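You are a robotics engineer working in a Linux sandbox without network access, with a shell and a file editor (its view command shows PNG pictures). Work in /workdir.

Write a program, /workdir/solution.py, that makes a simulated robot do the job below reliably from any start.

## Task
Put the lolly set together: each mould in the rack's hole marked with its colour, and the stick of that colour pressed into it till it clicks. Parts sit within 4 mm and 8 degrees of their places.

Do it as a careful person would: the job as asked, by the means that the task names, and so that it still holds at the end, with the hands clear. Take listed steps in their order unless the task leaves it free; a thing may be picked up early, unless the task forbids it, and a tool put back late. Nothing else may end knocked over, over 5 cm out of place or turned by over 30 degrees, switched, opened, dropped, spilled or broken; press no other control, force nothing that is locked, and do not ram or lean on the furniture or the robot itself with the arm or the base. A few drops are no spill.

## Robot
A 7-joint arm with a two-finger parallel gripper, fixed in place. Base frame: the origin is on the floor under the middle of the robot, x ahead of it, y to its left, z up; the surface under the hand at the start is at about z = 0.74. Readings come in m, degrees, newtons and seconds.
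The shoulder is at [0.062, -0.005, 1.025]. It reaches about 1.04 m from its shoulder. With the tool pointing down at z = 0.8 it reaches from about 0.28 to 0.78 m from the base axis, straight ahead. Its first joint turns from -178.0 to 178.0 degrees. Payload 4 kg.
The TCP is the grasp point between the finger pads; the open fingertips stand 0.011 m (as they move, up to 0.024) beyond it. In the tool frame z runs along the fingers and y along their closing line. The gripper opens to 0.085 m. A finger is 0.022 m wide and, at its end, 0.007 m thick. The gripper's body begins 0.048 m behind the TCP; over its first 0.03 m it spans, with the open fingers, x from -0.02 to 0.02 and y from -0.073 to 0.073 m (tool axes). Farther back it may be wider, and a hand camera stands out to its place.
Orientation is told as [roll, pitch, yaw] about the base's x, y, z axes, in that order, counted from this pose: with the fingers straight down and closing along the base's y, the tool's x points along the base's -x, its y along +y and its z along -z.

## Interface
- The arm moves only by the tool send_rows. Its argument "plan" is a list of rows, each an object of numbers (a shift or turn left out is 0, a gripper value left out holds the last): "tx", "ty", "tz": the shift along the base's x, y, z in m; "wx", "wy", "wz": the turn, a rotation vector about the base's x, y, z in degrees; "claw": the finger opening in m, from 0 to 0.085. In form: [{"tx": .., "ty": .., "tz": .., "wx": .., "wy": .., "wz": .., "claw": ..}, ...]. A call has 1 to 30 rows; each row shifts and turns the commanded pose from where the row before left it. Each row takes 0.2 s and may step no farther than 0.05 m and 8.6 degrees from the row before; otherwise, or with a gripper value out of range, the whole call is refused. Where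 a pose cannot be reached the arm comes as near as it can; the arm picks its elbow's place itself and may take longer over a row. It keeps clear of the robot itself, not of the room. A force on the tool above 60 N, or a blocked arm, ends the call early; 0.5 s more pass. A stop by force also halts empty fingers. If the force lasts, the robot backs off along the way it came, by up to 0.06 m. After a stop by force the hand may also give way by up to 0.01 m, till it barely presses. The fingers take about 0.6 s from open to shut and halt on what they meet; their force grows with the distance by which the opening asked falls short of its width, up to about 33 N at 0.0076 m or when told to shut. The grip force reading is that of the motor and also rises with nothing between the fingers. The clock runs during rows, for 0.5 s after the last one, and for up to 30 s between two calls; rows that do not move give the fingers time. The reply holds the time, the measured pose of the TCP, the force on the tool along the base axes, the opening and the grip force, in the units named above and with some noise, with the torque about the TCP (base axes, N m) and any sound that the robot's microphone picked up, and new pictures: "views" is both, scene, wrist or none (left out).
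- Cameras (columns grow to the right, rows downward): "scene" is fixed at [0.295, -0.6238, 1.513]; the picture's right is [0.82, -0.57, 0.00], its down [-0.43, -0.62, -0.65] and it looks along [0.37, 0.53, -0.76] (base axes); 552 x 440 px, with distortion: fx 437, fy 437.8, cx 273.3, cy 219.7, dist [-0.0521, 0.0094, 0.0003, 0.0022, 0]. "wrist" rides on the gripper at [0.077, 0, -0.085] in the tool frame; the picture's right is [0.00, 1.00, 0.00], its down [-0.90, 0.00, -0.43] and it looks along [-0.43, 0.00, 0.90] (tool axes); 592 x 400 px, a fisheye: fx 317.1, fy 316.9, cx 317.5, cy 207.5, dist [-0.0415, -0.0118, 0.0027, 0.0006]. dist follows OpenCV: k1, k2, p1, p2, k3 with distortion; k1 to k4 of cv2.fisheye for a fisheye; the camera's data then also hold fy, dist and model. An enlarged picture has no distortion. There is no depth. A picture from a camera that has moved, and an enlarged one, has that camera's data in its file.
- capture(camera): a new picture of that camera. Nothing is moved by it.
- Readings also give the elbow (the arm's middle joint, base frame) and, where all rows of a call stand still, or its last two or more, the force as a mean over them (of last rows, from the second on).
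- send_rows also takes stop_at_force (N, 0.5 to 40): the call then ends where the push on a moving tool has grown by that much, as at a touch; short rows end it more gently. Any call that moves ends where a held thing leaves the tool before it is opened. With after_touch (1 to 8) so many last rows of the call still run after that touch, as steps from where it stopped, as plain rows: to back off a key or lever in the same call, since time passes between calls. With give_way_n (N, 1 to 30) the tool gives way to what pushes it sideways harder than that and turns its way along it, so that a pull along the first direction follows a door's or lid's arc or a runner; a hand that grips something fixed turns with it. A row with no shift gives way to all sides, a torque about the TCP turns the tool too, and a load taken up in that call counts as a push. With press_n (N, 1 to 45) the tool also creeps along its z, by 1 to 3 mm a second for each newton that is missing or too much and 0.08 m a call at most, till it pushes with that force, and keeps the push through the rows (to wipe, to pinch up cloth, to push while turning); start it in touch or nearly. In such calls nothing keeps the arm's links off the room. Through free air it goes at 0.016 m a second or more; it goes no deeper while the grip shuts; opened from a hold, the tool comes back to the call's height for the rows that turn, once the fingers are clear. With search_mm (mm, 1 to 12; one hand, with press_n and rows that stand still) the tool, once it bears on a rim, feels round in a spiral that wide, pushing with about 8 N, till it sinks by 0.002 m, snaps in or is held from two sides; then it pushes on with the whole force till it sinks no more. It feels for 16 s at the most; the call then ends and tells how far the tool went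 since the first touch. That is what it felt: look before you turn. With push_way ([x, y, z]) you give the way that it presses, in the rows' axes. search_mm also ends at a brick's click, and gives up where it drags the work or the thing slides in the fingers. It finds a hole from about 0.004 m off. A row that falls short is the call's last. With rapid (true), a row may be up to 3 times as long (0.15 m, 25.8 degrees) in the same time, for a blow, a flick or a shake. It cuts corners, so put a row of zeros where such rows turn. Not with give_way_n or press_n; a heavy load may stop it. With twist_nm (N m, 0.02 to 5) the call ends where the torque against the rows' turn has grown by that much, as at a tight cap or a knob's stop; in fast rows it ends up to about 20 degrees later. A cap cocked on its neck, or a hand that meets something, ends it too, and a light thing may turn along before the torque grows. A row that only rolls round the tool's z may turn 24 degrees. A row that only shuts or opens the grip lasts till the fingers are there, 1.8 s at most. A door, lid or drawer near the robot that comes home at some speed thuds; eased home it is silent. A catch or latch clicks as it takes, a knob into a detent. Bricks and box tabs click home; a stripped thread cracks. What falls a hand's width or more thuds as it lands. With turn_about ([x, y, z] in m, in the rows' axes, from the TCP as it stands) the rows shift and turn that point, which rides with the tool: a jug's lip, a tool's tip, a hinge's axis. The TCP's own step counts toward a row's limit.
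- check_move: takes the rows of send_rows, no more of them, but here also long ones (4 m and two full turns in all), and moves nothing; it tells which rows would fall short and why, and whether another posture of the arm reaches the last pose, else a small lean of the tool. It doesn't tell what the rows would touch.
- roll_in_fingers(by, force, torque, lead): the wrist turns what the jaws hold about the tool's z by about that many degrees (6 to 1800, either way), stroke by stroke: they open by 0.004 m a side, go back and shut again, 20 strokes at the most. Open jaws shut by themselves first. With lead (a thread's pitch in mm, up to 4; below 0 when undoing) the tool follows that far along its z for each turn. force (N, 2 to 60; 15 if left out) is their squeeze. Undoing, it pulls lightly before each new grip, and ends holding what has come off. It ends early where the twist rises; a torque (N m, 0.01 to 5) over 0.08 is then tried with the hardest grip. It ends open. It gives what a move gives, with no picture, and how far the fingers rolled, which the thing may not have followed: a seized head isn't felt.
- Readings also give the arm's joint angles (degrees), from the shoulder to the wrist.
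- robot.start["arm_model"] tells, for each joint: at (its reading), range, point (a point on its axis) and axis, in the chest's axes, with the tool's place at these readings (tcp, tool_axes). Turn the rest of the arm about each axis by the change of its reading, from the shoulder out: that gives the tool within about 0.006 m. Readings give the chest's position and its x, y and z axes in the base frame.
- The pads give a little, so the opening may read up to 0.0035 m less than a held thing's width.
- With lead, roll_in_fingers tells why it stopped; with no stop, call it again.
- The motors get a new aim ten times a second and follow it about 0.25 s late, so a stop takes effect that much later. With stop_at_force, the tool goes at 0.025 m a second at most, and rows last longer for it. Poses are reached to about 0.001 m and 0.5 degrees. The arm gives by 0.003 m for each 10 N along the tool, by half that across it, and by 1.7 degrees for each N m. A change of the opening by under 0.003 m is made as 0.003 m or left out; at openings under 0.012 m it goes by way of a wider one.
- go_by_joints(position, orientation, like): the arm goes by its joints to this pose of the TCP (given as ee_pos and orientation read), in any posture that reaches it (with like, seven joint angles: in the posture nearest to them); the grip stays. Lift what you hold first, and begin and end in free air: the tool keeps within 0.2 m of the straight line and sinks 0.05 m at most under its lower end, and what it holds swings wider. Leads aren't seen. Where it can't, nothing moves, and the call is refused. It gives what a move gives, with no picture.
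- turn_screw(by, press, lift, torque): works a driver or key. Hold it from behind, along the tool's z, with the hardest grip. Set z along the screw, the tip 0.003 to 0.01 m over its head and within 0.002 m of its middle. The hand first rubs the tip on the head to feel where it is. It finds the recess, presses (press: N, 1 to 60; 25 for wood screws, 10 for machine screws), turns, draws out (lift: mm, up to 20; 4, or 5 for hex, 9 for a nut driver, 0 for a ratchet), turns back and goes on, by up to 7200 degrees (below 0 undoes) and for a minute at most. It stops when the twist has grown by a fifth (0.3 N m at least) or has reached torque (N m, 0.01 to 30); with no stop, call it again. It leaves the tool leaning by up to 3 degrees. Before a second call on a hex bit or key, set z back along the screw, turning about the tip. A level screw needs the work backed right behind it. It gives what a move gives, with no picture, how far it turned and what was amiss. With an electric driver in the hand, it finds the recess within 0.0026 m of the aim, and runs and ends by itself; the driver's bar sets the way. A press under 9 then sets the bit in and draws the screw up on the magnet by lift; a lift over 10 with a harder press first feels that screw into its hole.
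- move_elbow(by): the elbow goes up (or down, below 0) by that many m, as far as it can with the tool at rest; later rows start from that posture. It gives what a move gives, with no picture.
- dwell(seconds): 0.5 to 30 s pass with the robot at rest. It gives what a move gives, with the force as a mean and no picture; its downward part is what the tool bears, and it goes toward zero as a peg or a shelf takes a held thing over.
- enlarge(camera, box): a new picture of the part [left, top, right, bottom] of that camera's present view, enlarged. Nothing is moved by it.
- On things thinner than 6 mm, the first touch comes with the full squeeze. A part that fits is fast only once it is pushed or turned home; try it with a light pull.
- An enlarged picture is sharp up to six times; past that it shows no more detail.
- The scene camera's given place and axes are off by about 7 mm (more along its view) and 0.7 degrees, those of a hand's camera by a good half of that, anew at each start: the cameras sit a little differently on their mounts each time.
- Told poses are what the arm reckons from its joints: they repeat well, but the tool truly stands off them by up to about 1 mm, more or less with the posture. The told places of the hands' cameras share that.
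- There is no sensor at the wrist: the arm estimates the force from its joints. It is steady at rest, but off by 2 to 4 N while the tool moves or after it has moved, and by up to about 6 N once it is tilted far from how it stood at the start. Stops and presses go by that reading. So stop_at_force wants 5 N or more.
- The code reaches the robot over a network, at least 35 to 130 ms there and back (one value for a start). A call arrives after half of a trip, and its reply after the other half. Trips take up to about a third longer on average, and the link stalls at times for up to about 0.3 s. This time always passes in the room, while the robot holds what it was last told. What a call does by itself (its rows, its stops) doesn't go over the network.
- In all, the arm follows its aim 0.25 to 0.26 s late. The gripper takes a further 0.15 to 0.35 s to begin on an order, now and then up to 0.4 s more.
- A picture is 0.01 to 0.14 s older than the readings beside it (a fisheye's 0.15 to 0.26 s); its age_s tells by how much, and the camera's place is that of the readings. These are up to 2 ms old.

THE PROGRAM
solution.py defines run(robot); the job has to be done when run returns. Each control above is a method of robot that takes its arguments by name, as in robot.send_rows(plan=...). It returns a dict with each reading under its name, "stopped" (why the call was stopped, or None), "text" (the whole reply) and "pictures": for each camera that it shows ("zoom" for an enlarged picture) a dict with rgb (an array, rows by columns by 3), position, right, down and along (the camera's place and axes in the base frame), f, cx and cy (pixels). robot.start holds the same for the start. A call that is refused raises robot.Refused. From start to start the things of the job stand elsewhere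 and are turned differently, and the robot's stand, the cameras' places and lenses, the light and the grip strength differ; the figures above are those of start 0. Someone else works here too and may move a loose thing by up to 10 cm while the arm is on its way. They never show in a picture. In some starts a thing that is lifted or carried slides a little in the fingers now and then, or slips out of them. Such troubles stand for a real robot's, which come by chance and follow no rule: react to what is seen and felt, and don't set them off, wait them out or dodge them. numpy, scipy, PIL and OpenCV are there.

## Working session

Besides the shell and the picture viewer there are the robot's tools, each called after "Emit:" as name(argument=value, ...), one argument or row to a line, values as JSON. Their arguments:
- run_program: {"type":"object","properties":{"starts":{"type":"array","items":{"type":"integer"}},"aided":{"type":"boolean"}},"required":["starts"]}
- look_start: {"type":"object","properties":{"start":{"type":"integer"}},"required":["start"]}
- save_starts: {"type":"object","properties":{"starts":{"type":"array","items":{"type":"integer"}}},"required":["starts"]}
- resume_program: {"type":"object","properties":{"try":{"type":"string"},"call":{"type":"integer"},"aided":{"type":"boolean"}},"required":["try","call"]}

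Start 0 reads:
time_s: 0.0
ee_pos: [0.3859, 0.2508, 1.0689]
orientation: [0.1, 0.0, -0.1]
wrist_force: [0.0, 0.0, 0.0]
wrist_torque: [0.0, 0.0, 0.0]
gripper_width: 0.0851
gripper_force: 0.1
joint angles: [23.3, 15.1, -18.7, 85.6, 4.8, 80.1, 137.7]
elbow: [0.1608, 0.037, 1.4321]
chest position: [0.0001, -0.0001, 1.0247]
chest axes: [[1.0, -0.0004, 0.0], [0.0004, 1.0, 0.0], [0.0, 0.0, 1.0]]
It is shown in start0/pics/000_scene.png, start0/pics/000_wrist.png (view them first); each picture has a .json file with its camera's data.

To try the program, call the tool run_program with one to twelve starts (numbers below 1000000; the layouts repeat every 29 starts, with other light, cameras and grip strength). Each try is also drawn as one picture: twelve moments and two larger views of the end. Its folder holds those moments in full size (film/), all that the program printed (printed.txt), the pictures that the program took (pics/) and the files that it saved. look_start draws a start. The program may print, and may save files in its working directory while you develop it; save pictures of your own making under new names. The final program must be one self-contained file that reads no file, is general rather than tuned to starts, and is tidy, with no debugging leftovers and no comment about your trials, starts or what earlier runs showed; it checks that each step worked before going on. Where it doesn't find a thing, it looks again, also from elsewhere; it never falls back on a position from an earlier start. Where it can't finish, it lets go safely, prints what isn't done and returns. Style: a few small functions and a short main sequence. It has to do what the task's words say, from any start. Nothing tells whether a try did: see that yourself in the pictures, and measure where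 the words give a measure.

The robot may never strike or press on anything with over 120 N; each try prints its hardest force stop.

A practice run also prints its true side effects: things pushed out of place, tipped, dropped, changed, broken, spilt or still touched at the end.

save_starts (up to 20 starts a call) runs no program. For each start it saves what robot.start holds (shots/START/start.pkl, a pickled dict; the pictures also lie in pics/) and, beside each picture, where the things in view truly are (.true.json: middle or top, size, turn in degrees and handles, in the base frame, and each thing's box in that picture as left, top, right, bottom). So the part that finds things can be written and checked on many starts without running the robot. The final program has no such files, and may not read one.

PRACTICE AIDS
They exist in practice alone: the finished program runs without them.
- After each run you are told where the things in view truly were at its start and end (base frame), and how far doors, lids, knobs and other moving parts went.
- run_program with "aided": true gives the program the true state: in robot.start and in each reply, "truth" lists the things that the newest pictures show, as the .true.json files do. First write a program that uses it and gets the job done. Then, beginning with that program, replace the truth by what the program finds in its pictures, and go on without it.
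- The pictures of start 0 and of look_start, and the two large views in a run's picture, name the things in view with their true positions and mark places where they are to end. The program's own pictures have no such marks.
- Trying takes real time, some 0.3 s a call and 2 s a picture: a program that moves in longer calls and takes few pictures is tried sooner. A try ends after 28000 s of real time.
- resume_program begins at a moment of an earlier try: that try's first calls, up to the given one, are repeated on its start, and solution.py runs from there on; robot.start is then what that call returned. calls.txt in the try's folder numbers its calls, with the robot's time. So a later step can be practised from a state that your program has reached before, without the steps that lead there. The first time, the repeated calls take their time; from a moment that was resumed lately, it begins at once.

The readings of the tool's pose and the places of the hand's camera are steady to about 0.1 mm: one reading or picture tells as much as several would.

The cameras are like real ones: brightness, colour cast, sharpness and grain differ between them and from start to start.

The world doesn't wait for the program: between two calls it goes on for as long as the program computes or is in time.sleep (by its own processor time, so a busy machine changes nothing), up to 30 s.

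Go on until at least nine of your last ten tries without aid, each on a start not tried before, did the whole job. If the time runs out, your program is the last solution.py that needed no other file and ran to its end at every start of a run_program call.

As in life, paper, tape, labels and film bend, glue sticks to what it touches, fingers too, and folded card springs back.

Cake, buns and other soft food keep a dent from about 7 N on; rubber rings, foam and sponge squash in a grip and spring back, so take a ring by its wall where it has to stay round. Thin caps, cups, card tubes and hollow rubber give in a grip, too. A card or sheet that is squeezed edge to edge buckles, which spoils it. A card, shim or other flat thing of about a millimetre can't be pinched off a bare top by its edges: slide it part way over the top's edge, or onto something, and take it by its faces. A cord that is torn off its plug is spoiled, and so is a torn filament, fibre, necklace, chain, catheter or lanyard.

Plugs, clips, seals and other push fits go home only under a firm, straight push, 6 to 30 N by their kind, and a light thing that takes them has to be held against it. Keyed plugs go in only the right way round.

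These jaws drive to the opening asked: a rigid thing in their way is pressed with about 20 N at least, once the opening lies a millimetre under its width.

```bash
cd /workdir; ls -laR . | head -50; cat start0/pics/*.json; nproc; python3 -c "import cv2, scipy, numpy; print(cv2.__version__, scipy.__version__, numpy.__version__)"
```

```text
.:
total 16
drwxr-xr-x  4 agent agent 4096 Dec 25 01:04 .
drwxr-xr-x 22 root  root  4096 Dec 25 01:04 ..
drwxr-xr-x  2 agent agent 4096 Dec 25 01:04 pics
drwxr-xr-x  3 agent agent 4096 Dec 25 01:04 start0

./pics:
total 8
drwxr-xr-x 2 agent agent 4096 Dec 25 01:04 .
drwxr-xr-x 4 agent agent 4096 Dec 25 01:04 ..

./start0:
total 12
drwxr-xr-x 3 agent agent 4096 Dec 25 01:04 .
drwxr-xr-x 4 agent agent 4096 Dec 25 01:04 ..
drwxr-xr-x 2 agent agent 4096 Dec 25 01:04 pics

./start0/pics:
total 728
drwxr-xr-x 2 agent agent   4096 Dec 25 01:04 .
drwxr-xr-x 3 agent agent   4096 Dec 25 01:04 ..
-rw-r--r-- 1 agent agent    274 Jan  1  1970 000_scene.json
-rw-r--r-- 1 agent agent 356783 Jan  1  1970 000_scene.png
-rw-r--r-- 1 agent agent    272 Jan  1  1970 000_wrist.json
-rw-r--r-- 1 agent agent 367664 Jan  1  1970 000_wrist.png
{"position": [0.295, -0.6238, 1.513], "right": [0.8198, -0.5727, 0.0], "down": [-0.4347, -0.6222, -0.6511], "along": [0.3729, 0.5338, -0.759], "f": 437.0, "cx": 273.3, "cy": 219.7, "fy": 437.8, "dist": [-0.0521, 0.0094, 0.0003, 0.0022, 0], "model": "radial", "age_s": 0.026}{"position": [0.3095, 0.2505, 1.1544], "right": [-0.0011, 1.0, 0.0009], "down": [0.9025, 0.0006, 0.4306], "along": [0.4306, 0.0012, -0.9025], "f": 317.1, "cx": 317.5, "cy": 207.5, "fy": 316.9, "dist": [-0.0415, -0.0118, 0.0027, 0.0006], "model": "fisheye", "age_s": 0.215}2
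4.12.0 1.16.1 2.3.5
```

View /workdir/start0/pics/000_scene.png

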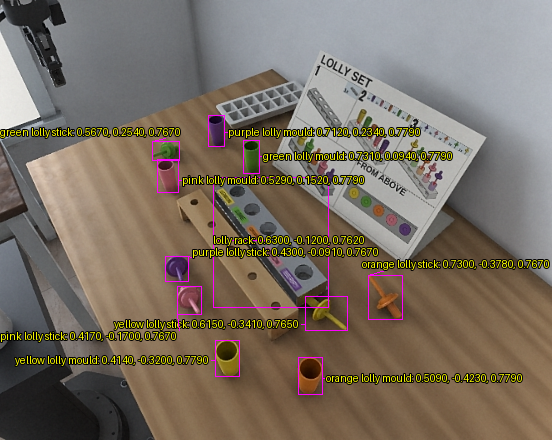

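View /workdir/start0/pics/000_wrist.png

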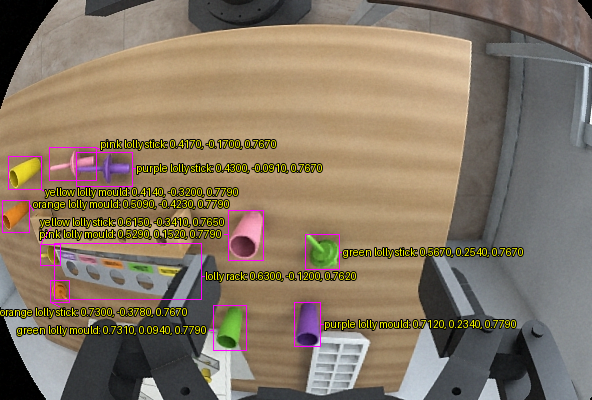

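Emit:
save_starts(
  starts=[0,1,2,3,4,5,6,7,8,9,10,11,12,13,14,15,16,17,18,19],
)

```text
shots/0: start.pkl, pics/000_scene.true.json, pics/000_wrist.true.json
shots/1: start.pkl, pics/000_scene.true.json, pics/000_wrist.true.json
shots/2: start.pkl, pics/000_scene.true.json, pics/000_wrist.true.json
shots/3: start.pkl, pics/000_scene.true.json, pics/000_wrist.true.json
shots/4: start.pkl, pics/000_scene.true.json, pics/000_wrist.true.json
shots/5: start.pkl, pics/000_scene.true.json, pics/000_wrist.true.json
shots/6: start.pkl, pics/000_scene.true.json, pics/000_wrist.true.json
shots/7: start.pkl, pics/000_scene.true.json, pics/000_wrist.true.json
shots/8: start.pkl, pics/000_scene.true.json, pics/000_wrist.true.json
shots/9: start.pkl, pics/000_scene.true.json, pics/000_wrist.true.json
shots/10: start.pkl, pics/000_scene.true.json, pics/000_wrist.true.json
shots/11: start.pkl, pics/000_scene.true.json, pics/000_wrist.true.json
shots/12: start.pkl, pics/000_scene.true.json, pics/000_wrist.true.json
shots/13: start.pkl, pics/000_scene.true.json, pics/000_wrist.true.json
shots/14: start.pkl, pics/000_scene.true.json, pics/000_wrist.true.json
shots/15: start.pkl, pics/000_scene.true.json, pics/000_wrist.true.json
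shots/16: start.pkl, pics/000_scene.true.json, pics/000_wrist.true.json
shots/17: start.pkl, pics/000_scene.true.json, pics/000_wrist.true.json
shots/18: start.pkl, pics/000_scene.true.json, pics/000_wrist.true.json
shots/19: start.pkl, pics/000_scene.true.json, pics/000_wrist.true.json
```

Emit:
look_start(
  start=1,
)

```text
time_s: 0.0
ee_pos: [0.4545, -0.0681, 1.0583]
orientation: [0.2, 0.0, 0.0]
wrist_force: [0.0, 0.0, 0.0]
wrist_torque: [0.0, 0.0, 0.0]
gripper_width: 0.0853
gripper_force: 0.1
joint angles: [117.8, -45.8, 78.5, 91.0, 45.0, 97.4, 143.5]
elbow: [0.2079, -0.2579, 1.3228]
chest position: [-0.0001, 0.0001, 1.0246]
chest axes: [[1.0, -0.0004, 0.0], [0.0004, 1.0, 0.0], [0.0, 0.0, 1.0]]
pictures: runs/002_start1/pics/000_scene.png, runs/002_start1/pics/000_wrist.png
```

```bash
cd /workdir; ls shots/0 shots/0/pics; cat shots/0/pics/000_scene.true.json; echo; python3 -c "
import pickle
d=pickle.load(open('shots/0/start.pkl','rb'))
for k,v in d.items():
    if k=='pictures':
        for c,p in v.items(): print(c,{a:(b.shape if a=='rgb' else b) for a,b in p.items()})
    else: print(k,repr(v))
"
```

```text
shots/0:
pics
start.pkl

shots/0/pics:
000_scene.json
000_scene.png
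000_scene.true.json
000_wrist.json
000_wrist.png
000_wrist.true.json
{"time_s": 0.0, "things": [{"name": "lolly rack", "centre": [0.63, -0.12, 0.762], "size": [0.344, 0.078, 0.044], "yaw": -92.0, "tilt": 0, "foot_top_z": [0.74, 0.784], "box": [213, 177, 328, 307]}, {"name": "yellow lolly mould", "centre": [0.414, -0.32, 0.779], "size": [0.039, 0.039, 0.078], "yaw": -123.0, "tilt": 0, "foot_top_z": [0.74, 0.818], "box": [215, 340, 239, 376]}, {"name": "green lolly mould", "centre": [0.731, 0.094, 0.779], "size": [0.039, 0.039, 0.078], "yaw": -59.0, "tilt": 0, "foot_top_z": [0.74, 0.818], "box": [243, 140, 259, 173]}, {"name": "orange lolly mould", "centre": [0.509, -0.423, 0.779], "size": [0.039, 0.039, 0.078], "yaw": 30.0, "tilt": 0, "foot_top_z": [0.74, 0.818], "box": [298, 357, 322, 394]}, {"name": "pink lolly mould", "centre": [0.529, 0.152, 0.779], "size": [0.039, 0.039, 0.078], "yaw": -110.0, "tilt": 0, "foot_top_z": [0.74, 0.818], "box": [157, 159, 178, 192]}, {"name": "purple lolly mould", "centre": [0.712, 0.234, 0.779], "size": [0.039, 0.039, 0.078], "yaw": 4.0, "tilt": 0, "foot_top_z": [0.74, 0.818], "box": [208, 115, 224, 146]}, {"name": "yellow lolly stick", "centre": [0.615, -0.341, 0.765], "size": [0.047, 0.047, 0.098], "yaw": 99.0, "tilt": 96, "foot_top_z": [0.736, 0.793], "box": [305, 296, 347, 330]}, {"name": "green lolly stick", "centre": [0.567, 0.254, 0.767], "size": [0.047, 0.047, 0.098], "yaw": -39.0, "tilt": 115, "foot_top_z": [0.716, 0.818], "box": [152, 141, 179, 160]}, {"name": "orange lolly stick", "centre": [0.73, -0.378, 0.767], "size": [0.047, 0.047, 0.098], "yaw": -30.0, "tilt": 115, "foot_top_z": [0.717, 0.817], "box": [368, 275, 402, 319]}, {"name": "pink lolly stick", "centre": [0.417, -0.17, 0.767], "size": [0.047, 0.047, 0.098], "yaw":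 155.0, "tilt": 115, "foot_top_z": [0.716, 0.818], "box": [177, 286, 201, 314]}, {"name": "purple lolly stick", "centre": [0.43, -0.091, 0.767], "size": [0.047, 0.047, 0.098], "yaw": 145.0, "tilt": 115, "foot_top_z": [0.716, 0.818], "box": [165, 256, 188, 281]}]}
stopped None
text 'time_s: 0.0\nee_pos: [0.3859, 0.2508, 1.0689]\norientation: [0.1, 0.0, -0.1]\nwrist_force: [0.0, 0.0, 0.0]\nwrist_torque: [0.0, 0.0, 0.0]\ngripper_width: 0.0851\ngripper_force: 0.1\njoint angles: [23.3, 15.1, -18.7, 85.6, 4.8, 80.1, 137.7]\nelbow: [0.1608, 0.037, 1.4321]\nchest position: [0.0001, -0.0001, 1.0247]\nchest axes: [[1.0, -0.0004, 0.0], [0.0004, 1.0, 0.0], [0.0, 0.0, 1.0]]'
time_s 0.0
ee_pos [0.3859, 0.2508, 1.0689]
orientation [0.1, 0.0, -0.1]
wrist_force [0.0, 0.0, 0.0]
wrist_torque [0.0, 0.0, 0.0]
gripper_width 0.0851
gripper_force 0.1
joint angles [23.3, 15.1, -18.7, 85.6, 4.8, 80.1, 137.7]
elbow [0.1608, 0.037, 1.4321]
chest position [0.0001, -0.0001, 1.0247]
chest axes [[1.0, -0.0004, 0.0], [0.0004, 1.0, 0.0], [0.0, 0.0, 1.0]]
scene {'position': array([ 0.295 , -0.6238,  1.513 ]), 'right': array([ 0.8198, -0.5727,  0.    ]), 'down': array([-0.4347, -0.6222, -0.6511]), 'along': array([ 0.3729,  0.5338, -0.759 ]), 'f': 437.0, 'cx': 273.3, 'cy': 219.7, 'fy': 437.8, 'dist': array([-0.0521,  0.0094,  0.0003,  0.0022,  0.    ]), 'model': 'radial', 'age_s': 0.026, 'rgb': (440, 552, 3)}
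wrist {'position': array([0.3095, 0.2505, 1.1544]), 'right': array([-1.1e-03,  1.0e+00,  9.0e-04]), 'down': array([9.025e-01, 6.000e-04, 4.306e-01]), 'along': array([ 0.4306,  0.0012, -0.9025]), 'f': 317.1, 'cx': 317.5, 'cy': 207.5, 'fy': 316.9, 'dist': array([-0.0415, -0.0118,  0.0027,  0.0006]), 'model': 'fisheye', 'age_s': 0.215, 'rgb': (400, 592, 3)}
arm_model {'at': [23.29, 15.09, -18.74, 85.57, 4.83, 80.1, 137.68], 'range': [[-175.0, 175.0], [-126.0, 126.0], [-175.0, 175.0], [2.0, 145.0], [-175.0, 175.0], [-117.0, 117.0], [-175.0, 175.0]], 'point': [[0.06, 0.0, -0.1284], [0.0621, -0.0049, 0.0], [0.1149, 0.0109, 0.2031], [0.161, 0.0373, 0.4068], [0.3088, 0.1801, 0.3717], [0.3859, 0.2505, 0.3535], [0.3858, 0.2508, 0.1861]], 'axis': [[0.0, 0.0, 1.0], [-0.3954, 0.9185, 0.0], [-0.2391, -0.1029, -0.9655], [-0.6594, 0.7472, 0.0836], [-0.7291, -0.6626, 0.1711], [-0.6724, 0.7401, 0.0007], [-0.0002, -0.0011, 1.0]], 'slides': [False, False, False, False, False, False, False], 'tcp': [0.3859, 0.2509, 0.044], 'tool_axes': [[-1.0, 0.0011, -0.0002], [0.0011, 1.0, 0.0011], [0.0002, 0.0011, -1.0]]}
```

View /workdir/runs/002_start1/pics/000_scene.png

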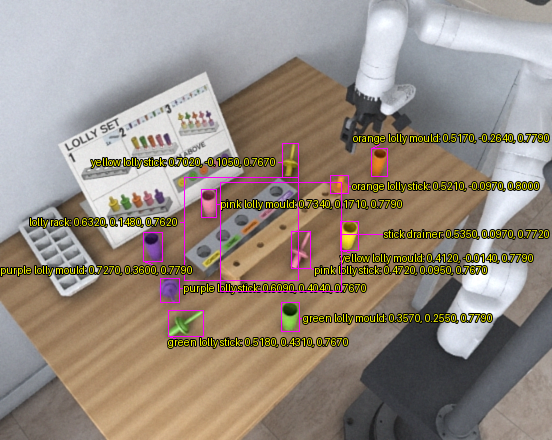

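View /workdir/runs/002_start1/pics/000_wrist.png

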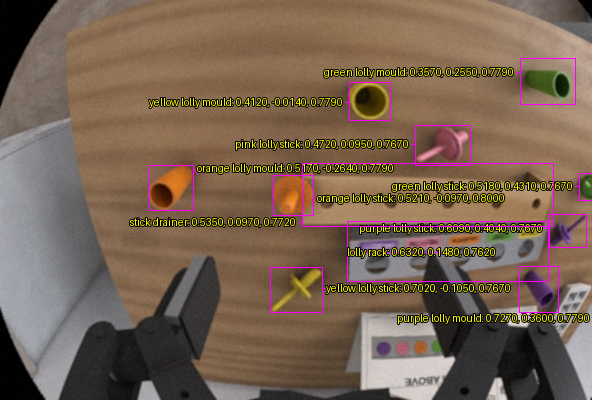

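```bash
cd /workdir; python3 -c "
import json,pickle
for s in range(20):
    d=pickle.load(open(f'shots/{s}/start.pkl','rb'))
    print('START',s,d['ee_pos'],d['orientation'],d['joint angles'],d['chest position'],d['pictures']['scene']['position'],d['pictures']['scene']['f'])
    T={}
    for c in ['scene','wrist']:
        for t in json.load(open(f'shots/{s}/pics/000_{c}.true.json'))['things']: T.setdefault(t['name'],t)
    for n,t in T.items(): print('   ',n,t['centre'],t['size'],t['yaw'],t['tilt'],t['foot_top_z'],{k:v for k,v in t.items() if k not in ['name','centre','size','yaw','tilt','foot_top_z','box']})
" | head -300
```

```text
START 0 [0.3859, 0.2508, 1.0689] [0.1, 0.0, -0.1] [23.3, 15.1, -18.7, 85.6, 4.8, 80.1, 137.7] [0.0001, -0.0001, 1.0247] [ 0.295  -0.6238  1.513 ] 437.0
    lolly rack [0.63, -0.12, 0.762] [0.344, 0.078, 0.044] -92.0 0 [0.74, 0.784] {}
    yellow lolly mould [0.414, -0.32, 0.779] [0.039, 0.039, 0.078] -123.0 0 [0.74, 0.818] {}
    green lolly mould [0.731, 0.094, 0.779] [0.039, 0.039, 0.078] -59.0 0 [0.74, 0.818] {}
    orange lolly mould [0.509, -0.423, 0.779] [0.039, 0.039, 0.078] 30.0 0 [0.74, 0.818] {}
    pink lolly mould [0.529, 0.152, 0.779] [0.039, 0.039, 0.078] -110.0 0 [0.74, 0.818] {}
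    purple lolly mould [0.712, 0.234, 0.779] [0.039, 0.039, 0.078] 4.0 0 [0.74, 0.818] {}
    yellow lolly stick [0.615, -0.341, 0.765] [0.047, 0.047, 0.098] 99.0 96 [0.736, 0.793] {}
    green lolly stick [0.567, 0.254, 0.767] [0.047, 0.047, 0.098] -39.0 115 [0.716, 0.818] {}
    orange lolly stick [0.73, -0.378, 0.767] [0.047, 0.047, 0.098] -30.0 115 [0.717, 0.817] {}
    pink lolly stick [0.417, -0.17, 0.767] [0.047, 0.047, 0.098] 155.0 115 [0.716, 0.818] {}
    purple lolly stick [0.43, -0.091, 0.767] [0.047, 0.047, 0.098] 145.0 115 [0.716, 0.818] {}
START 1 [0.4545, -0.0681, 1.0583] [0.2, 0.0, 0.0] [117.8, -45.8, 78.5, 91.0, 45.0, 97.4, 143.5] [-0.0001, 0.0001, 1.0246] [-0.0282  0.6941  1.9317] 560.6
    lolly rack [0.632, 0.148, 0.762] [0.344, 0.078, 0.044] -87.0 0 [0.74, 0.784] {}
    yellow lolly mould [0.412, -0.014, 0.779] [0.039, 0.039, 0.078] -105.0 0 [0.74, 0.818] {}
    green lolly mould [0.357, 0.255, 0.779] [0.039, 0.039, 0.078] 133.0 0 [0.74, 0.818] {}
    orange lolly mould [0.517, -0.264, 0.779] [0.039, 0.039, 0.078] -137.0 0 [0.74, 0.818] {}
    pink lolly mould [0.734, 0.171, 0.779] [0.039, 0.039, 0.078] 130.0 0 [0.74, 0.818] {}
    purple lolly mould [0.727, 0.36, 0.779] [0.039, 0.039, 0.078] -12.0 0 [0.74, 0.818] {}
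    yellow lolly stick [0.702, -0.105, 0.767] [0.047, 0.047, 0.098] 71.0 115 [0.717, 0.817] {}
    green lolly stick [0.518, 0.431, 0.767] [0.047, 0.047, 0.098] 20.0 115 [0.717, 0.817] {}
    orange lolly stick [0.521, -0.097, 0.8] [0.047, 0.047, 0.098] -145.0 7 [0.747, 0.852] {}
    pink lolly stick [0.472, 0.095, 0.767] [0.047, 0.047, 0.098] 177.0 115 [0.716, 0.818] {}
    purple lolly stick [0.609, 0.404, 0.767] [0.047, 0.047, 0.098] -70.0 115 [0.718, 0.816] {}
    stick drainer [0.535, 0.097, 0.772] [0.37, 0.06, 0.064] -91.0 0 [0.74, 0.804] {}
START 2 [0.4774, -0.0274, 1.0438] [0.0, -0.1, -0.1] [126.3, -47.8, 80.8, 90.1, 47.5, 96.7, 137.4] [-0.0001, -0.0, 1.0248] [ 0.2309 -0.7752  1.4235] 456.4
    lolly rack [0.641, -0.142, 0.762] [0.344, 0.078, 0.044] -89.0 0 [0.74, 0.784] {}
    yellow lolly mould [0.643, -0.412, 0.779] [0.039, 0.039, 0.078] -134.0 0 [0.74, 0.818] {}
    green lolly mould [0.64, 0.19, 0.779] [0.039, 0.039, 0.078] -107.0 0 [0.74, 0.818] {}
    orange lolly mould [0.448, -0.084, 0.779] [0.039, 0.039, 0.078] 104.0 0 [0.74, 0.818] {}
    pink lolly mould [0.723, -0.104, 0.779] [0.039, 0.039, 0.078] -167.0 0 [0.74, 0.818] {}
    purple lolly mould [0.445, 0.154, 0.779] [0.039, 0.039, 0.078] 55.0 0 [0.74, 0.818] {}
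    yellow lolly stick [0.474, -0.422, 0.767] [0.047, 0.047, 0.098] -42.0 115 [0.718, 0.816] {}
    green lolly stick [0.524, 0.096, 0.767] [0.047, 0.047, 0.098] 111.0 115 [0.717, 0.817] {}
    orange lolly stick [0.75, -0.367, 0.767] [0.047, 0.047, 0.098] -13.0 115 [0.716, 0.818] {}
    pink lolly stick [0.709, 0.065, 0.767] [0.047, 0.047, 0.098] 61.0 115 [0.723, 0.811] {}
    purple lolly stick [0.487, -0.235, 0.767] [0.047, 0.047, 0.098] -34.0 115 [0.718, 0.816] {}
    stick drainer [0.537, -0.143, 0.772] [0.37, 0.06, 0.064] -89.0 0 [0.74, 0.804] {}
START 3 [0.4438, 0.1203, 1.077] [0.0, 0.0, -0.1] [-26.7, 24.3, -66.2, 84.9, 22.2, 85.2, 140.4] [0.0001, 0.0, 1.0248] [ 0.1089 -0.8613  1.8757] 560.6
    lolly rack [0.632, -0.127, 0.762] [0.344, 0.078, 0.044] -91.0 0 [0.74, 0.784] {}
    yellow lolly mould [0.718, -0.305, 0.779] [0.039, 0.039, 0.078] 144.0 0 [0.74, 0.818] {}
    green lolly mould [0.579, 0.257, 0.779] [0.039, 0.039, 0.078] 163.0 0 [0.74, 0.818] {}
    orange lolly mould [0.573, -0.458, 0.779] [0.039, 0.039, 0.078] 132.0 0 [0.74, 0.818] {}
    pink lolly mould [0.532, 0.105, 0.779] [0.039, 0.039, 0.078] -81.0 0 [0.74, 0.818] {}
    purple lolly mould [0.554, 0.188, 0.779] [0.039, 0.039, 0.078] -119.0 0 [0.74, 0.818] {}
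    yellow lolly stick [0.454, -0.065, 0.767] [0.047, 0.047, 0.098] -38.0 115 [0.716, 0.818] {}
    green lolly stick [0.704, 0.215, 0.767] [0.047, 0.047, 0.098] -32.0 115 [0.721, 0.813] {}
    orange lolly stick [0.495, -0.361, 0.767] [0.047, 0.047, 0.098] 51.0 115 [0.717, 0.816] {}
    pink lolly stick [0.478, -0.124, 0.767] [0.047, 0.047, 0.098] 46.0 115 [0.717, 0.816] {}
    purple lolly stick [0.657, 0.105, 0.767] [0.047, 0.047, 0.098] -29.0 115 [0.717, 0.816] {}
    stick drainer [0.534, -0.135, 0.772] [0.37, 0.06, 0.064] -90.0 0 [0.74, 0.804] {}
START 4 [0.4425, 0.1361, 1.0018] [0.1, -0.1, 0.0] [-11.4, 20.9, -42.3, 95.3, 14.8, 69.5, 145.7] [-0.0, 0.0, 1.0249] [-0.0621 -1.1626  2.0896] 560.6
    lolly rack [0.632, -0.172, 0.762] [0.344, 0.078, 0.044] -91.0 0 [0.74, 0.784] {}
    yellow lolly mould [0.531, -0.505, 0.779] [0.039, 0.039, 0.078] 106.0 0 [0.74, 0.818] {}
    green lolly mould [0.397, -0.121, 0.779] [0.039, 0.039, 0.078] 82.0 0 [0.74, 0.818] {}
    orange lolly mould [0.753, -0.428, 0.779] [0.039, 0.039, 0.078] -81.0 0 [0.74, 0.818] {}
    pink lolly mould [0.614, 0.193, 0.779] [0.039, 0.039, 0.078] -32.0 0 [0.74, 0.818] {}
    purple lolly mould [0.447, 0.002, 0.779] [0.039, 0.039, 0.078] 132.0 0 [0.74, 0.818] {}
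    yellow lolly stick [0.708, -0.116, 0.767] [0.047, 0.047, 0.098] 105.0 115 [0.717, 0.816] {}
    green lolly stick [0.641, 0.101, 0.767] [0.047, 0.047, 0.098] -73.0 115 [0.717, 0.817] {}
    orange lolly stick [0.487, -0.402, 0.767] [0.047, 0.047, 0.098] -132.0 115 [0.716, 0.818] {}
    pink lolly stick [0.446, -0.235, 0.767] [0.047, 0.047, 0.098] -89.0 115 [0.717, 0.817] {}
    purple lolly stick [0.517, 0.188, 0.767] [0.047, 0.047, 0.098] -54.0 115 [0.717, 0.816] {}
    stick drainer [0.537, -0.191, 0.772] [0.37, 0.06, 0.064] -90.0 0 [0.74, 0.804] {}
START 5 [0.5411, 0.0796, 1.0155] [0.0, -0.1, -0.1] [-24.0, 39.2, -63.4, 77.3, 34.6, 83.8, 142.6] [-0.0, -0.0003, 1.0247] [ 0.1952 -0.7772  1.4723] 498.2
    lolly rack [0.644, -0.188, 0.762] [0.344, 0.078, 0.044] -98.0 0 [0.74, 0.784] {}
    yellow lolly mould [0.428, -0.1, 0.779] [0.039, 0.039, 0.078] -21.0 0 [0.74, 0.818] {}
    green lolly mould [0.624, 0.195, 0.779] [0.039, 0.039, 0.078] 169.0 0 [0.74, 0.818] {}
    orange lolly mould [0.688, -0.522, 0.779] [0.039, 0.039, 0.078] 180.0 0 [0.74, 0.818] {}
    pink lolly mould [0.573, 0.119, 0.779] [0.039, 0.039, 0.078] -111.0 0 [0.74, 0.818] {}
    purple lolly mould [0.682, 0.078, 0.779] [0.039, 0.039, 0.078] -8.0 0 [0.74, 0.818] {}
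    yellow lolly stick [0.416, -0.442, 0.767] [0.047, 0.047, 0.098] -144.0 115 [0.716, 0.818] {}
    green lolly stick [0.456, -0.043, 0.767] [0.047, 0.047, 0.098] -140.0 115 [0.716, 0.817] {}
    orange lolly stick [0.527, -0.451, 0.767] [0.047, 0.047, 0.098] -178.0 115 [0.716, 0.817] {}
    pink lolly stick [0.756, -0.126, 0.767] [0.047, 0.047, 0.098] 18.0 115 [0.725, 0.809] {}
    purple lolly stick [0.493, -0.287, 0.767] [0.047, 0.047, 0.098] 3.0 115 [0.723, 0.81] {}
    stick drainer [0.534, -0.185, 0.772] [0.37, 0.06, 0.064] -90.0 0 [0.74, 0.804] {}
START 6 [0.443, 0.1895, 0.9932] [0.0, -0.1, 0.1] [0.5, 23.1, -36.6, 92.6, 14.5, 69.0, 139.9] [-0.0001, 0.0, 1.0247] [-0.5118  0.6405  1.6077] 560.6
    lolly rack [0.546, 0.454, 0.762] [0.344, 0.078, 0.044] -51.0 0 [0.74, 0.784] {}
    yellow lolly mould [0.704, 0.253, 0.779] [0.039, 0.039, 0.078] -46.0 0 [0.74, 0.818] {}
    green lolly mould [0.352, 0.579, 0.779] [0.039, 0.039, 0.078] -15.0 0 [0.74, 0.818] {}
    orange lolly mould [0.74, 0.111, 0.779] [0.039, 0.039, 0.078] 132.0 0 [0.74, 0.818] {}
    pink lolly mould [0.411, 0.249, 0.779] [0.039, 0.039, 0.078] 34.0 0 [0.74, 0.818] {}
    purple lolly mould [0.233, 0.341, 0.779] [0.039, 0.039, 0.078] 125.0 0 [0.74, 0.818] {}
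    yellow lolly stick [0.562, 0.214, 0.767] [0.047, 0.047, 0.098] -7.0 115 [0.716, 0.818] {}
    green lolly stick [0.256, 0.6, 0.767] [0.047, 0.047, 0.098] -149.0 115 [0.725, 0.809] {}
    orange lolly stick [0.684, 0.039, 0.767] [0.047, 0.047, 0.098] -54.0 115 [0.725, 0.809] {}
    pink lolly stick [0.66, 0.132, 0.767] [0.047, 0.047, 0.098] -52.0 115 [0.72, 0.814] {}
    purple lolly stick [0.203, 0.503, 0.767] [0.047, 0.047, 0.098] -142.0 115 [0.716, 0.818] {}
    stick drainer [0.508, 0.318, 0.772] [0.37, 0.06, 0.064] -45.0 0 [0.74, 0.804] {}
START 7 [0.4577, 0.0402, 1.0829] [0.0, -0.1, -0.1] [-41.7, 27.9, -75.3, 84.4, 27.0, 88.1, 147.2] [0.0001, -0.0001, 1.0247] [0.3794 0.7107 1.4151] 485.8
    lolly rack [0.638, 0.015, 0.762] [0.344, 0.078, 0.044] -90.0 0 [0.74, 0.784] {}
    yellow lolly mould [0.482, -0.249, 0.779] [0.039, 0.039, 0.078] 109.0 0 [0.74, 0.818] {}
    green lolly mould [0.695, 0.354, 0.779] [0.039, 0.039, 0.078] -19.0 0 [0.74, 0.818] {}
    orange lolly mould [0.409, -0.285, 0.779] [0.039, 0.039, 0.078] -98.0 0 [0.74, 0.818] {}
    pink lolly mould [0.749, 0.203, 0.779] [0.039, 0.039, 0.078] 150.0 0 [0.74, 0.818] {}
    purple lolly mould [0.533, 0.308, 0.779] [0.039, 0.039, 0.078] -25.0 0 [0.74, 0.818] {}
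    yellow lolly stick [0.663, -0.28, 0.767] [0.047, 0.047, 0.098] 105.0 115 [0.717, 0.817] {}
    green lolly stick [0.712, 0.024, 0.767] [0.047, 0.047, 0.098] 145.0 115 [0.717, 0.817] {}
    orange lolly stick [0.512, -0.12, 0.767] [0.047, 0.047, 0.098] 30.0 115 [0.719, 0.815] {}
    pink lolly stick [0.43, 0.12, 0.767] [0.047, 0.047, 0.098] 154.0 115 [0.716, 0.818] {}
    purple lolly stick [0.483, -0.035, 0.767] [0.047, 0.047, 0.098] 28.0 115 [0.716, 0.818] {}
    stick drainer [0.539, 0.023, 0.772] [0.37, 0.06, 0.064] -90.0 0 [0.74, 0.804] {}
START 8 [0.4359, -0.1456, 1.0529] [0.0, 0.0, 0.0] [0.5, 13.8, 28.2, 90.6, -6.7, 77.2, -151.5] [0.0001, -0.0001, 1.0246] [0.1991 1.0292 1.7191] 560.6
    lolly rack [0.724, 0.064, 0.762] [0.344, 0.078, 0.044] 95.0 0 [0.74, 0.784] {}
    yellow lolly mould [0.412, 0.027, 0.779] [0.039, 0.039, 0.078] -9.0 0 [0.74, 0.818] {}
    green lolly mould [0.426, 0.268, 0.779] [0.039, 0.039, 0.078] 46.0 0 [0.74, 0.818] {}
    orange lolly mould [0.446, 0.143, 0.779] [0.039, 0.039, 0.078] 135.0 0 [0.74, 0.818] {}
    pink lolly mould [0.565, 0.349, 0.779] [0.039, 0.039, 0.078] -1.0 0 [0.74, 0.818] {}
    purple lolly mould [0.426, 0.417, 0.779] [0.039, 0.039, 0.078] -95.0 0 [0.74, 0.818] {}
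    yellow lolly stick [0.601, -0.153, 0.767] [0.047, 0.047, 0.098] 180.0 115 [0.717, 0.817] {}
    green lolly stick [0.522, 0.221, 0.767] [0.047, 0.047, 0.098] -138.0 115 [0.716, 0.818] {}
    orange lolly stick [0.54, -0.127, 0.767] [0.047, 0.047, 0.098] 39.0 115 [0.717, 0.817] {}
    pink lolly stick [0.586, 0.079, 0.801] [0.047, 0.047, 0.098] -90.0 0 [0.752, 0.85] {}
    purple lolly stick [0.682, 0.422, 0.767] [0.047, 0.047, 0.098] 120.0 115 [0.716, 0.818] {}
    stick drainer [0.586, 0.079, 0.772] [0.37, 0.06, 0.064] -90.0 0 [0.74, 0.804] {}
START 9 [0.4598, -0.0016, 1.0546] [0.0, 0.0, -0.1] [54.5, 34.9, 93.3, 91.9, -34.9, 90.3, -140.8] [-0.0, -0.0001, 1.0248] [0.0359 0.5444 1.4553] 560.6
    lolly rack [0.678, -0.064, 0.762] [0.344, 0.078, 0.044] -95.0 0 [0.74, 0.784] {}
    yellow lolly mould [0.66, -0.36, 0.779] [0.039, 0.039, 0.078] -84.0 0 [0.74, 0.818] {}
    green lolly mould [0.51, 0.158, 0.779] [0.039, 0.039, 0.078] 71.0 0 [0.74, 0.818] {}
    orange lolly mould [0.598, -0.427, 0.779] [0.039, 0.039, 0.078] 50.0 0 [0.74, 0.818] {}
    pink lolly mould [0.641, 0.342, 0.779] [0.039, 0.039, 0.078] 97.0 0 [0.74, 0.818] {}
    purple lolly mould [0.7, 0.157, 0.779] [0.039, 0.039, 0.078] -32.0 0 [0.74, 0.818] {}
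    yellow lolly stick [0.548, -0.388, 0.767] [0.047, 0.047, 0.098] -114.0 115 [0.716, 0.817] {}
    green lolly stick [0.634, 0.209, 0.767] [0.047, 0.047, 0.098] 97.0 115 [0.717, 0.816] {}
    orange lolly stick [0.46, -0.107, 0.767] [0.047, 0.047, 0.098] 53.0 115 [0.717, 0.816] {}
    pink lolly stick [0.48, -0.015, 0.767] [0.047, 0.047, 0.098] -8.0 115 [0.717, 0.816] {}
    purple lolly stick [0.442, -0.283, 0.767] [0.047, 0.047, 0.098] -135.0 115 [0.716, 0.818] {}
    stick drainer [0.539, -0.07, 0.772] [0.37, 0.06, 0.064] -89.0 0 [0.74, 0.804] {}
START 10 [0.4598, 0.0084, 1.05] [0.0, 0.0, 0.0] [55.9, 35.5, 93.5, 92.5, -35.4, 89.9, -141.6] [0.0001, 0.0001, 1.0248] [0.1286 0.747  1.8133] 560.6
    lolly rack [0.63, 0.028, 0.762] [0.344, 0.078, 0.044] 91.0 0 [0.74, 0.784] {}
    yellow lolly mould [0.545, -0.32, 0.779] [0.039, 0.039, 0.078] 118.0 0 [0.74, 0.818] {}
    green lolly mould [0.74, 0.156, 0.779] [0.039, 0.039, 0.078] -72.0 0 [0.74, 0.818] {}
    orange lolly mould [0.477, -0.284, 0.779] [0.039, 0.039, 0.078] 107.0 0 [0.74, 0.818] {}
    pink lolly mould [0.76, -0.027, 0.779] [0.039, 0.039, 0.078] 120.0 0 [0.74, 0.818] {}
    purple lolly mould [0.763, 0.075, 0.779] [0.039, 0.039, 0.078] 150.0 0 [0.74, 0.818] {}
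    yellow lolly stick [0.741, -0.111, 0.767] [0.047, 0.047, 0.098] 50.0 115 [0.725, 0.809] {}
    green lolly stick [0.493, 0.297, 0.767] [0.047, 0.047, 0.098] -88.0 115 [0.717, 0.816] {}
    orange lolly stick [0.464, 0.004, 0.767] [0.047, 0.047, 0.098] 121.0 115 [0.718, 0.816] {}
    pink lolly stick [0.427, 0.158, 0.767] [0.047, 0.047, 0.098] -55.0 115 [0.718, 0.815] {}
    purple lolly stick [0.679, 0.296, 0.767] [0.047, 0.047, 0.098] -62.0 115 [0.716, 0.818] {}
    stick drainer [0.504, 0.045, 0.772] [0.37, 0.06, 0.064] -80.0 0 [0.74, 0.804] {}
START 11 [0.4273, 0.1696, 1.0285] [0.0, 0.0, 0.0] [-6.3, 19.3, -42.3, 91.9, 13.4, 74.0, 141.9] [0.0, 0.0, 1.0249] [ 0.3878 -0.7164  1.4374] 494.2
    lolly rack [0.644, -0.104, 0.762] [0.344, 0.078, 0.044] -91.0 0 [0.74, 0.784] {}
    yellow lolly mould [0.466, -0.313, 0.779] [0.039, 0.039, 0.078] 158.0 0 [0.74, 0.818] {}
    green lolly mould [0.73, -0.057, 0.779] [0.039, 0.039, 0.078] 32.0 0 [0.74, 0.818] {}
    orange lolly mould [0.657, -0.336, 0.779] [0.039, 0.039, 0.078] 138.0 0 [0.74, 0.818] {}
    pink lolly mould [0.702, 0.182, 0.779] [0.039, 0.039, 0.078] 104.0 0 [0.74, 0.818] {}
    purple lolly mould [0.536, 0.242, 0.779] [0.039, 0.039, 0.078] -126.0 0 [0.74, 0.818] {}
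    yellow lolly stick [0.497, -0.173, 0.767] [0.047, 0.047, 0.098] -45.0 115 [0.716, 0.818] {}
    green lolly stick [0.575, 0.159, 0.767] [0.047, 0.047, 0.098] 93.0 115 [0.725, 0.809] {}
    orange lolly stick [0.482, -0.227, 0.767] [0.047, 0.047, 0.098] 5.0 115 [0.725, 0.809] {}
    pink lolly stick [0.459, -0.058, 0.767] [0.047, 0.047, 0.098] 40.0 115 [0.717, 0.817] {}
    purple lolly stick [0.427, 0.072, 0.767] [0.047, 0.047, 0.098] 114.0 115 [0.716, 0.818] {}
    stick drainer [0.534, -0.085, 0.772] [0.37, 0.06, 0.064] -90.0 0 [0.74, 0.804] {}
START 12 [0.3531, -0.2951, 1.0544] [0.0, -0.1, -0.1] [-42.8, 14.8, 3.4, 87.6, -0.9, 77.5, -133.7] [0.0, 0.0001, 1.0247] [0.351  0.5995 1.5094] 418.8
    lolly rack [0.655, -0.086, 0.762] [0.344, 0.078, 0.044] -78.0 0 [0.74, 0.784] {}
    yellow lolly mould [0.425, -0.248, 0.779] [0.039, 0.039, 0.078] 150.0 0 [0.74, 0.818] {}
    green lolly mould [0.439, -0.063, 0.779] [0.039, 0.039, 0.078] 100.0 0 [0.74, 0.818] {}
    orange lolly mould [0.497, -0.315, 0.779] [0.039, 0.039, 0.078] 74.0 0 [0.74, 0.818] {}
    pink lolly mould [0.623, 0.234, 0.779] [0.039, 0.039, 0.078] -2.0 0 [0.74, 0.818] {}
    purple lolly mould [0.501, 0.224, 0.779] [0.039, 0.039, 0.078] 123.0 0 [0.74, 0.818] {}
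    yellow lolly stick [0.721, 0.063, 0.767] [0.047, 0.047, 0.098] -67.0 115 [0.717, 0.817] {}
    green lolly stick [0.568, 0.314, 0.767] [0.047, 0.047, 0.098] -122.0 115 [0.717, 0.816] {}
    orange lolly stick [0.606, -0.38, 0.767] [0.047, 0.047, 0.098] 127.0 115 [0.725, 0.809] {}
    pink lolly stick [0.747, -0.058, 0.767] [0.047, 0.047, 0.098] -57.0 115 [0.716, 0.817] {}
    purple lolly stick [0.459, 0.116, 0.767] [0.047, 0.047, 0.098] 111.0 115 [0.716, 0.818] {}
    stick drainer [0.534, -0.085, 0.772] [0.37, 0.06, 0.064] -90.0 0 [0.74, 0.804] {}
START 13 [0.3869, 0.2809, 1.025] [-0.1, 0.1, 0.0] [31.9, 18.7, -11.8, 88.3, 3.9, 73.5, 135.8] [0.0, 0.0, 1.0248] [ 0.8773 -0.2917  1.3976] 497.3
    lolly rack [0.548, 0.427, 0.762] [0.344, 0.078, 0.044] -43.0 0 [0.74, 0.784] {}
    yellow lolly mould [0.788, 0.377, 0.779] [0.039, 0.039, 0.078] -113.0 0 [0.74, 0.818] {}
    green lolly mould [0.246, 0.495, 0.779] [0.039, 0.039, 0.078] 51.0 0 [0.74, 0.818] {}
    orange lolly mould [0.571, 0.111, 0.779] [0.039, 0.039, 0.078] -25.0 0 [0.74, 0.818] {}
    pink lolly mould [0.32, 0.653, 0.779] [0.039, 0.039, 0.078] -105.0 0 [0.74, 0.818] {}
    purple lolly mould [0.296, 0.596, 0.779] [0.039, 0.039, 0.078] 22.0 0 [0.74, 0.818] {}
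    yellow lolly stick [0.51, 0.263, 0.767] [0.047, 0.047, 0.098] 143.0 115 [0.716, 0.818] {}
    green lolly stick [0.433, 0.292, 0.767] [0.047, 0.047, 0.098] 55.0 115 [0.716, 0.818] {}
    orange lolly stick [0.766, 0.153, 0.767] [0.047, 0.047, 0.098] 12.0 115 [0.716, 0.818] {}
    pink lolly stick [0.324, 0.351, 0.767] [0.047, 0.047, 0.098] -138.0 115 [0.725, 0.809] {}
    purple lolly stick [0.393, 0.602, 0.767] [0.047, 0.047, 0.098] -38.0 115 [0.717, 0.816] {}
    stick drainer [0.473, 0.353, 0.772] [0.37, 0.06, 0.064] -45.0 0 [0.74, 0.804] {}
START 14 [0.5417, -0.0444, 0.9922] [0.0, 0.0, 0.0] [19.3, 29.2, 39.7, 83.6, -18.9, 74.0, -158.0] [-0.0, 0.0001, 1.0248] [-0.0763  0.7199  1.3682] 473.8
    lolly rack [0.651, 0.431, 0.762] [0.344, 0.078, 0.044] -53.0 0 [0.74, 0.784] {}
    yellow lolly mould [0.753, 0.156, 0.779] [0.039, 0.039, 0.078] 129.0 0 [0.74, 0.818] {}
    green lolly mould [0.384, 0.509, 0.779] [0.039, 0.039, 0.078] -168.0 0 [0.74, 0.818] {}
    orange lolly mould [0.692, 0.08, 0.779] [0.039, 0.039, 0.078] 26.0 0 [0.74, 0.818] {}
    pink lolly mould [0.317, 0.58, 0.779] [0.039, 0.039, 0.078] 63.0 0 [0.74, 0.818] {}
    purple lolly mould [0.278, 0.279, 0.779] [0.039, 0.039, 0.078] 74.0 0 [0.74, 0.818] {}
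    yellow lolly stick [0.535, 0.165, 0.767] [0.047, 0.047, 0.098] 56.0 115 [0.717, 0.816] {}
    green lolly stick [0.63, 0.205, 0.767] [0.047, 0.047, 0.098] 19.0 115 [0.717, 0.817] {}
    orange lolly stick [0.588, 0.065, 0.767] [0.047, 0.047, 0.098] 106.0 115 [0.719, 0.815] {}
    pink lolly stick [0.77, 0.09, 0.767] [0.047, 0.047, 0.098] -168.0 115 [0.723, 0.811] {}
    purple lolly stick [0.395, 0.263, 0.767] [0.047, 0.047, 0.098] -170.0 115 [0.716, 0.817] {}
    stick drainer [0.519, 0.246, 0.772] [0.37, 0.06, 0.064] -49.0 0 [0.74, 0.804] {}
START 15 [0.373, -0.2689, 1.0803] [0.0, 0.0, -0.1] [-31.5, 13.9, 12.2, 84.3, -2.9, 82.2, -136.3] [-0.0, -0.0001, 1.0248] [0.0841 0.3701 1.5797] 450.2
    lolly rack [0.689, -0.046, 0.762] [0.344, 0.078, 0.044] -82.0 0 [0.74, 0.784] {}
    yellow lolly mould [0.358, -0.285, 0.779] [0.039, 0.039, 0.078] 92.0 0 [0.74, 0.818] {}
    green lolly mould [0.722, 0.259, 0.779] [0.039, 0.039, 0.078] 86.0 0 [0.74, 0.818] {}
    orange lolly mould [0.637, -0.301, 0.779] [0.039, 0.039, 0.078] 28.0 0 [0.74, 0.818] {}
    pink lolly mould [0.475, 0.281, 0.779] [0.039, 0.039, 0.078] -39.0 0 [0.74, 0.818] {}
    purple lolly mould [0.64, 0.212, 0.779] [0.039, 0.039, 0.078] -64.0 0 [0.74, 0.818] {}
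    yellow lolly stick [0.446, -0.214, 0.767] [0.047, 0.047, 0.098] -116.0 115 [0.717, 0.817] {}
    green lolly stick [0.457, -0.024, 0.767] [0.047, 0.047, 0.098] 27.0 115 [0.725, 0.809] {}
    orange lolly stick [0.572, -0.187, 0.767] [0.047, 0.047, 0.098] -89.0 115 [0.716, 0.818] {}
    pink lolly stick [0.562, -0.442, 0.767] [0.047, 0.047, 0.098] -87.0 115 [0.716, 0.818] {}
    purple lolly stick [0.454, 0.102, 0.763] [0.047, 0.047, 0.098] -104.0 90 [0.735, 0.791] {}
    stick drainer [0.534, -0.085, 0.772] [0.37, 0.06, 0.064] -90.0 0 [0.74, 0.804] {}
START 16 [0.5366, -0.0876, 1.0162] [0.0, 0.1, -0.1] [14.7, 28.6, 41.1, 80.2, -18.7, 78.2, -153.3] [0.0001, 0.0, 1.0249] [-0.0911  0.5603  1.5482] 421.4
    lolly rack [0.598, 0.411, 0.762] [0.344, 0.078, 0.044] -59.0 0 [0.74, 0.784] {}
    yellow lolly mould [0.734, 0.148, 0.779] [0.039, 0.039, 0.078] -51.0 0 [0.74, 0.818] {}
    green lolly mould [0.43, 0.232, 0.779] [0.039, 0.039, 0.078] -155.0 0 [0.74, 0.818] {}
    orange lolly mould [0.781, 0.089, 0.779] [0.039, 0.039, 0.078] -136.0 0 [0.74, 0.818] {}
    pink lolly mould [0.4, 0.302, 0.779] [0.039, 0.039, 0.078] -173.0 0 [0.74, 0.818] {}
    purple lolly mould [0.221, 0.565, 0.779] [0.039, 0.039, 0.078] 18.0 0 [0.74, 0.818] {}
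    yellow lolly stick [0.78, 0.294, 0.767] [0.047, 0.047, 0.098] 126.0 115 [0.717, 0.816] {}
    green lolly stick [0.373, 0.554, 0.767] [0.047, 0.047, 0.098] 36.0 115 [0.717, 0.817] {}
    orange lolly stick [0.641, 0.072, 0.767] [0.047, 0.047, 0.098] -176.0 115 [0.716, 0.818] {}
    pink lolly stick [0.585, 0.086, 0.767] [0.047, 0.047, 0.098] -119.0 115 [0.716, 0.818] {}
    purple lolly stick [0.402, 0.626, 0.767] [0.047, 0.047, 0.098] 36.0 115 [0.716, 0.818] {}
START 17 [0.4683, 0.0036, 1.0544] [0.1, -0.1, 0.0] [127.9, -41.6, 85.2, 90.4, 41.5, 92.8, 138.2] [0.0001, 0.0, 1.0248] [-0.1641  0.5119  1.4945] 471.9
    lolly rack [0.681, 0.35, 0.762] [0.344, 0.078, 0.044] 135.0 0 [0.74, 0.784] {}
    yellow lolly mould [0.849, 0.152, 0.779] [0.039, 0.039, 0.078] 138.0 0 [0.74, 0.818] {}
    green lolly mould [0.226, 0.511, 0.779] [0.039, 0.039, 0.078] -130.0 0 [0.74, 0.818] {}
    orange lolly mould [0.65, 0.056, 0.779] [0.039, 0.039, 0.078] -7.0 0 [0.74, 0.818] {}
    pink lolly mould [0.473, 0.544, 0.779] [0.039, 0.039, 0.078] -45.0 0 [0.74, 0.818] {}
    purple lolly mould [0.404, 0.473, 0.779] [0.039, 0.039, 0.078] 122.0 0 [0.74, 0.818] {}
    yellow lolly stick [0.534, 0.218, 0.767] [0.047, 0.047, 0.098] -90.0 115 [0.717, 0.817] {}
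    green lolly stick [0.351, 0.604, 0.767] [0.047, 0.047, 0.098] 164.0 115 [0.725, 0.809] {}
    orange lolly stick [0.434, 0.311, 0.767] [0.047, 0.047, 0.098] 143.0 115 [0.716, 0.818] {}
    pink lolly stick [0.368, 0.413, 0.764] [0.047, 0.047, 0.098] 6.0 94 [0.738, 0.791] {}
    purple lolly stick [0.544, 0.125, 0.767] [0.047, 0.047, 0.098] -150.0 115 [0.725, 0.809] {}
    stick drainer [0.546, 0.283, 0.772] [0.37, 0.06, 0.064] -55.0 0 [0.74, 0.804] {}
START 18 [0.474, 0.124, 0.9953] [0.1, 0.0, -0.2] [-16.6, 27.2, -49.7, 91.1, 21.5, 71.6, 143.0] [0.0003, -0.0001, 1.0248] [-0.1785  0.4244  1.3626] 454.4
    lolly rack [0.754, 0.332, 0.762] [0.344, 0.078, 0.044] 142.0 0 [0.74, 0.784] {}
    yellow lolly mould [0.582, 0.025, 0.779] [0.039, 0.039, 0.078] -178.0 0 [0.74, 0.818] {}
    green lolly mould [0.524, 0.537, 0.779] [0.039, 0.039, 0.078] 61.0 0 [0.74, 0.818] {}
    orange lolly mould [0.758, 0.013, 0.779] [0.039, 0.039, 0.078] -169.0 0 [0.74, 0.818] {}
    pink lolly mould [0.274, 0.528, 0.779] [0.039, 0.039, 0.078] -147.0 0 [0.74, 0.818] {}
    purple lolly mould [0.41, 0.313, 0.779] [0.039, 0.039, 0.078] -29.0 0 [0.74, 0.818] {}
    yellow lolly stick [0.55, 0.344, 0.767] [0.047, 0.047, 0.098] 21.0 115 [0.725, 0.809] {}
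    green lolly stick [0.307, 0.428, 0.767] [0.047, 0.047, 0.098] -108.0 115 [0.717, 0.817] {}
    orange lolly stick [0.603, 0.166, 0.767] [0.047, 0.047, 0.098] 155.0 115 [0.717, 0.816] {}
    pink lolly stick [0.515, 0.44, 0.767] [0.047, 0.047, 0.098] 46.0 115 [0.717, 0.817] {}
    purple lolly stick [0.754, 0.17, 0.767] [0.047, 0.047, 0.098] 78.0 115 [0.716, 0.817] {}
    stick drainer [0.544, 0.282, 0.772] [0.37, 0.06, 0.064] -45.0 0 [0.74, 0.804] {}
START 19 [0.4788, 0.2565, 1.0204] [0.0, 0.0, -0.1] [21.7, 27.2, -15.7, 76.8, 7.3, 77.0, 142.5] [0.0001, 0.0001, 1.0249] [ 0.4454 -0.5535  1.4701] 442.3
    lolly rack [0.634, 0.071, 0.762] [0.344, 0.078, 0.044] -90.0 0 [0.74, 0.784] {}
    yellow lolly mould [0.396, -0.077, 0.779] [0.039, 0.039, 0.078] 125.0 0 [0.74, 0.818] {}
    green lolly mould [0.628, 0.295, 0.779] [0.039, 0.039, 0.078] -167.0 0 [0.74, 0.818] {}
    orange lolly mould [0.537, -0.232, 0.779] [0.039, 0.039, 0.078] 16.0 0 [0.74, 0.818] {}
    pink lolly mould [0.453, 0.485, 0.779] [0.039, 0.039, 0.078] 85.0 0 [0.74, 0.818] {}
    purple lolly mould [0.444, 0.4, 0.779] [0.039, 0.039, 0.078] 10.0 0 [0.74, 0.818] {}
    yellow lolly stick [0.482, 0.249, 0.767] [0.047, 0.047, 0.098] -24.0 115 [0.716, 0.818] {}
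    green lolly stick [0.493, 0.129, 0.767] [0.047, 0.047, 0.098] 104.0 115 [0.717, 0.816] {}
    orange lolly stick [0.594, -0.229, 0.767] [0.047, 0.047, 0.098] -131.0 115 [0.716, 0.818] {}
    pink lolly stick [0.694, -0.167, 0.767] [0.047, 0.047, 0.098] 75.0 115 [0.717, 0.817] {}
    purple lolly stick [0.714, -0.045, 0.766] [0.047, 0.047, 0.098] 168.0 107 [0.729, 0.803] {}
    stick drainer [0.534, 0.115, 0.772] [0.37, 0.06, 0.064] -90.0 0 [0.74, 0.804] {}
```

```bash
cd /workdir; mkdir -p dev; python3 -c "
import cv2,numpy as np
for k in range(0,20,6):
    ims=[cv2.imread(f'shots/{s}/pics/000_scene.png') for s in range(k,min(k+6,20))]
    while len(ims)<6: ims.append(ims[0]*0)
    print([i.shape for i in ims])
    cv2.imwrite(f'dev/m{k}.png',np.vstack([np.hstack(ims[:3]),np.hstack(ims[3:])]))
"
```

```text
[(440, 552, 3), (440, 552, 3), (440, 552, 3), (440, 552, 3), (440, 552, 3), (440, 552, 3)]
[(440, 552, 3), (440, 552, 3), (440, 552, 3), (440, 552, 3), (440, 552, 3), (440, 552, 3)]
[(440, 552, 3), (440, 552, 3), (440, 552, 3), (440, 552, 3), (440, 552, 3), (440, 552, 3)]
[(440, 552, 3), (440, 552, 3), (440, 552, 3), (440, 552, 3), (440, 552, 3), (440, 552, 3)]
```

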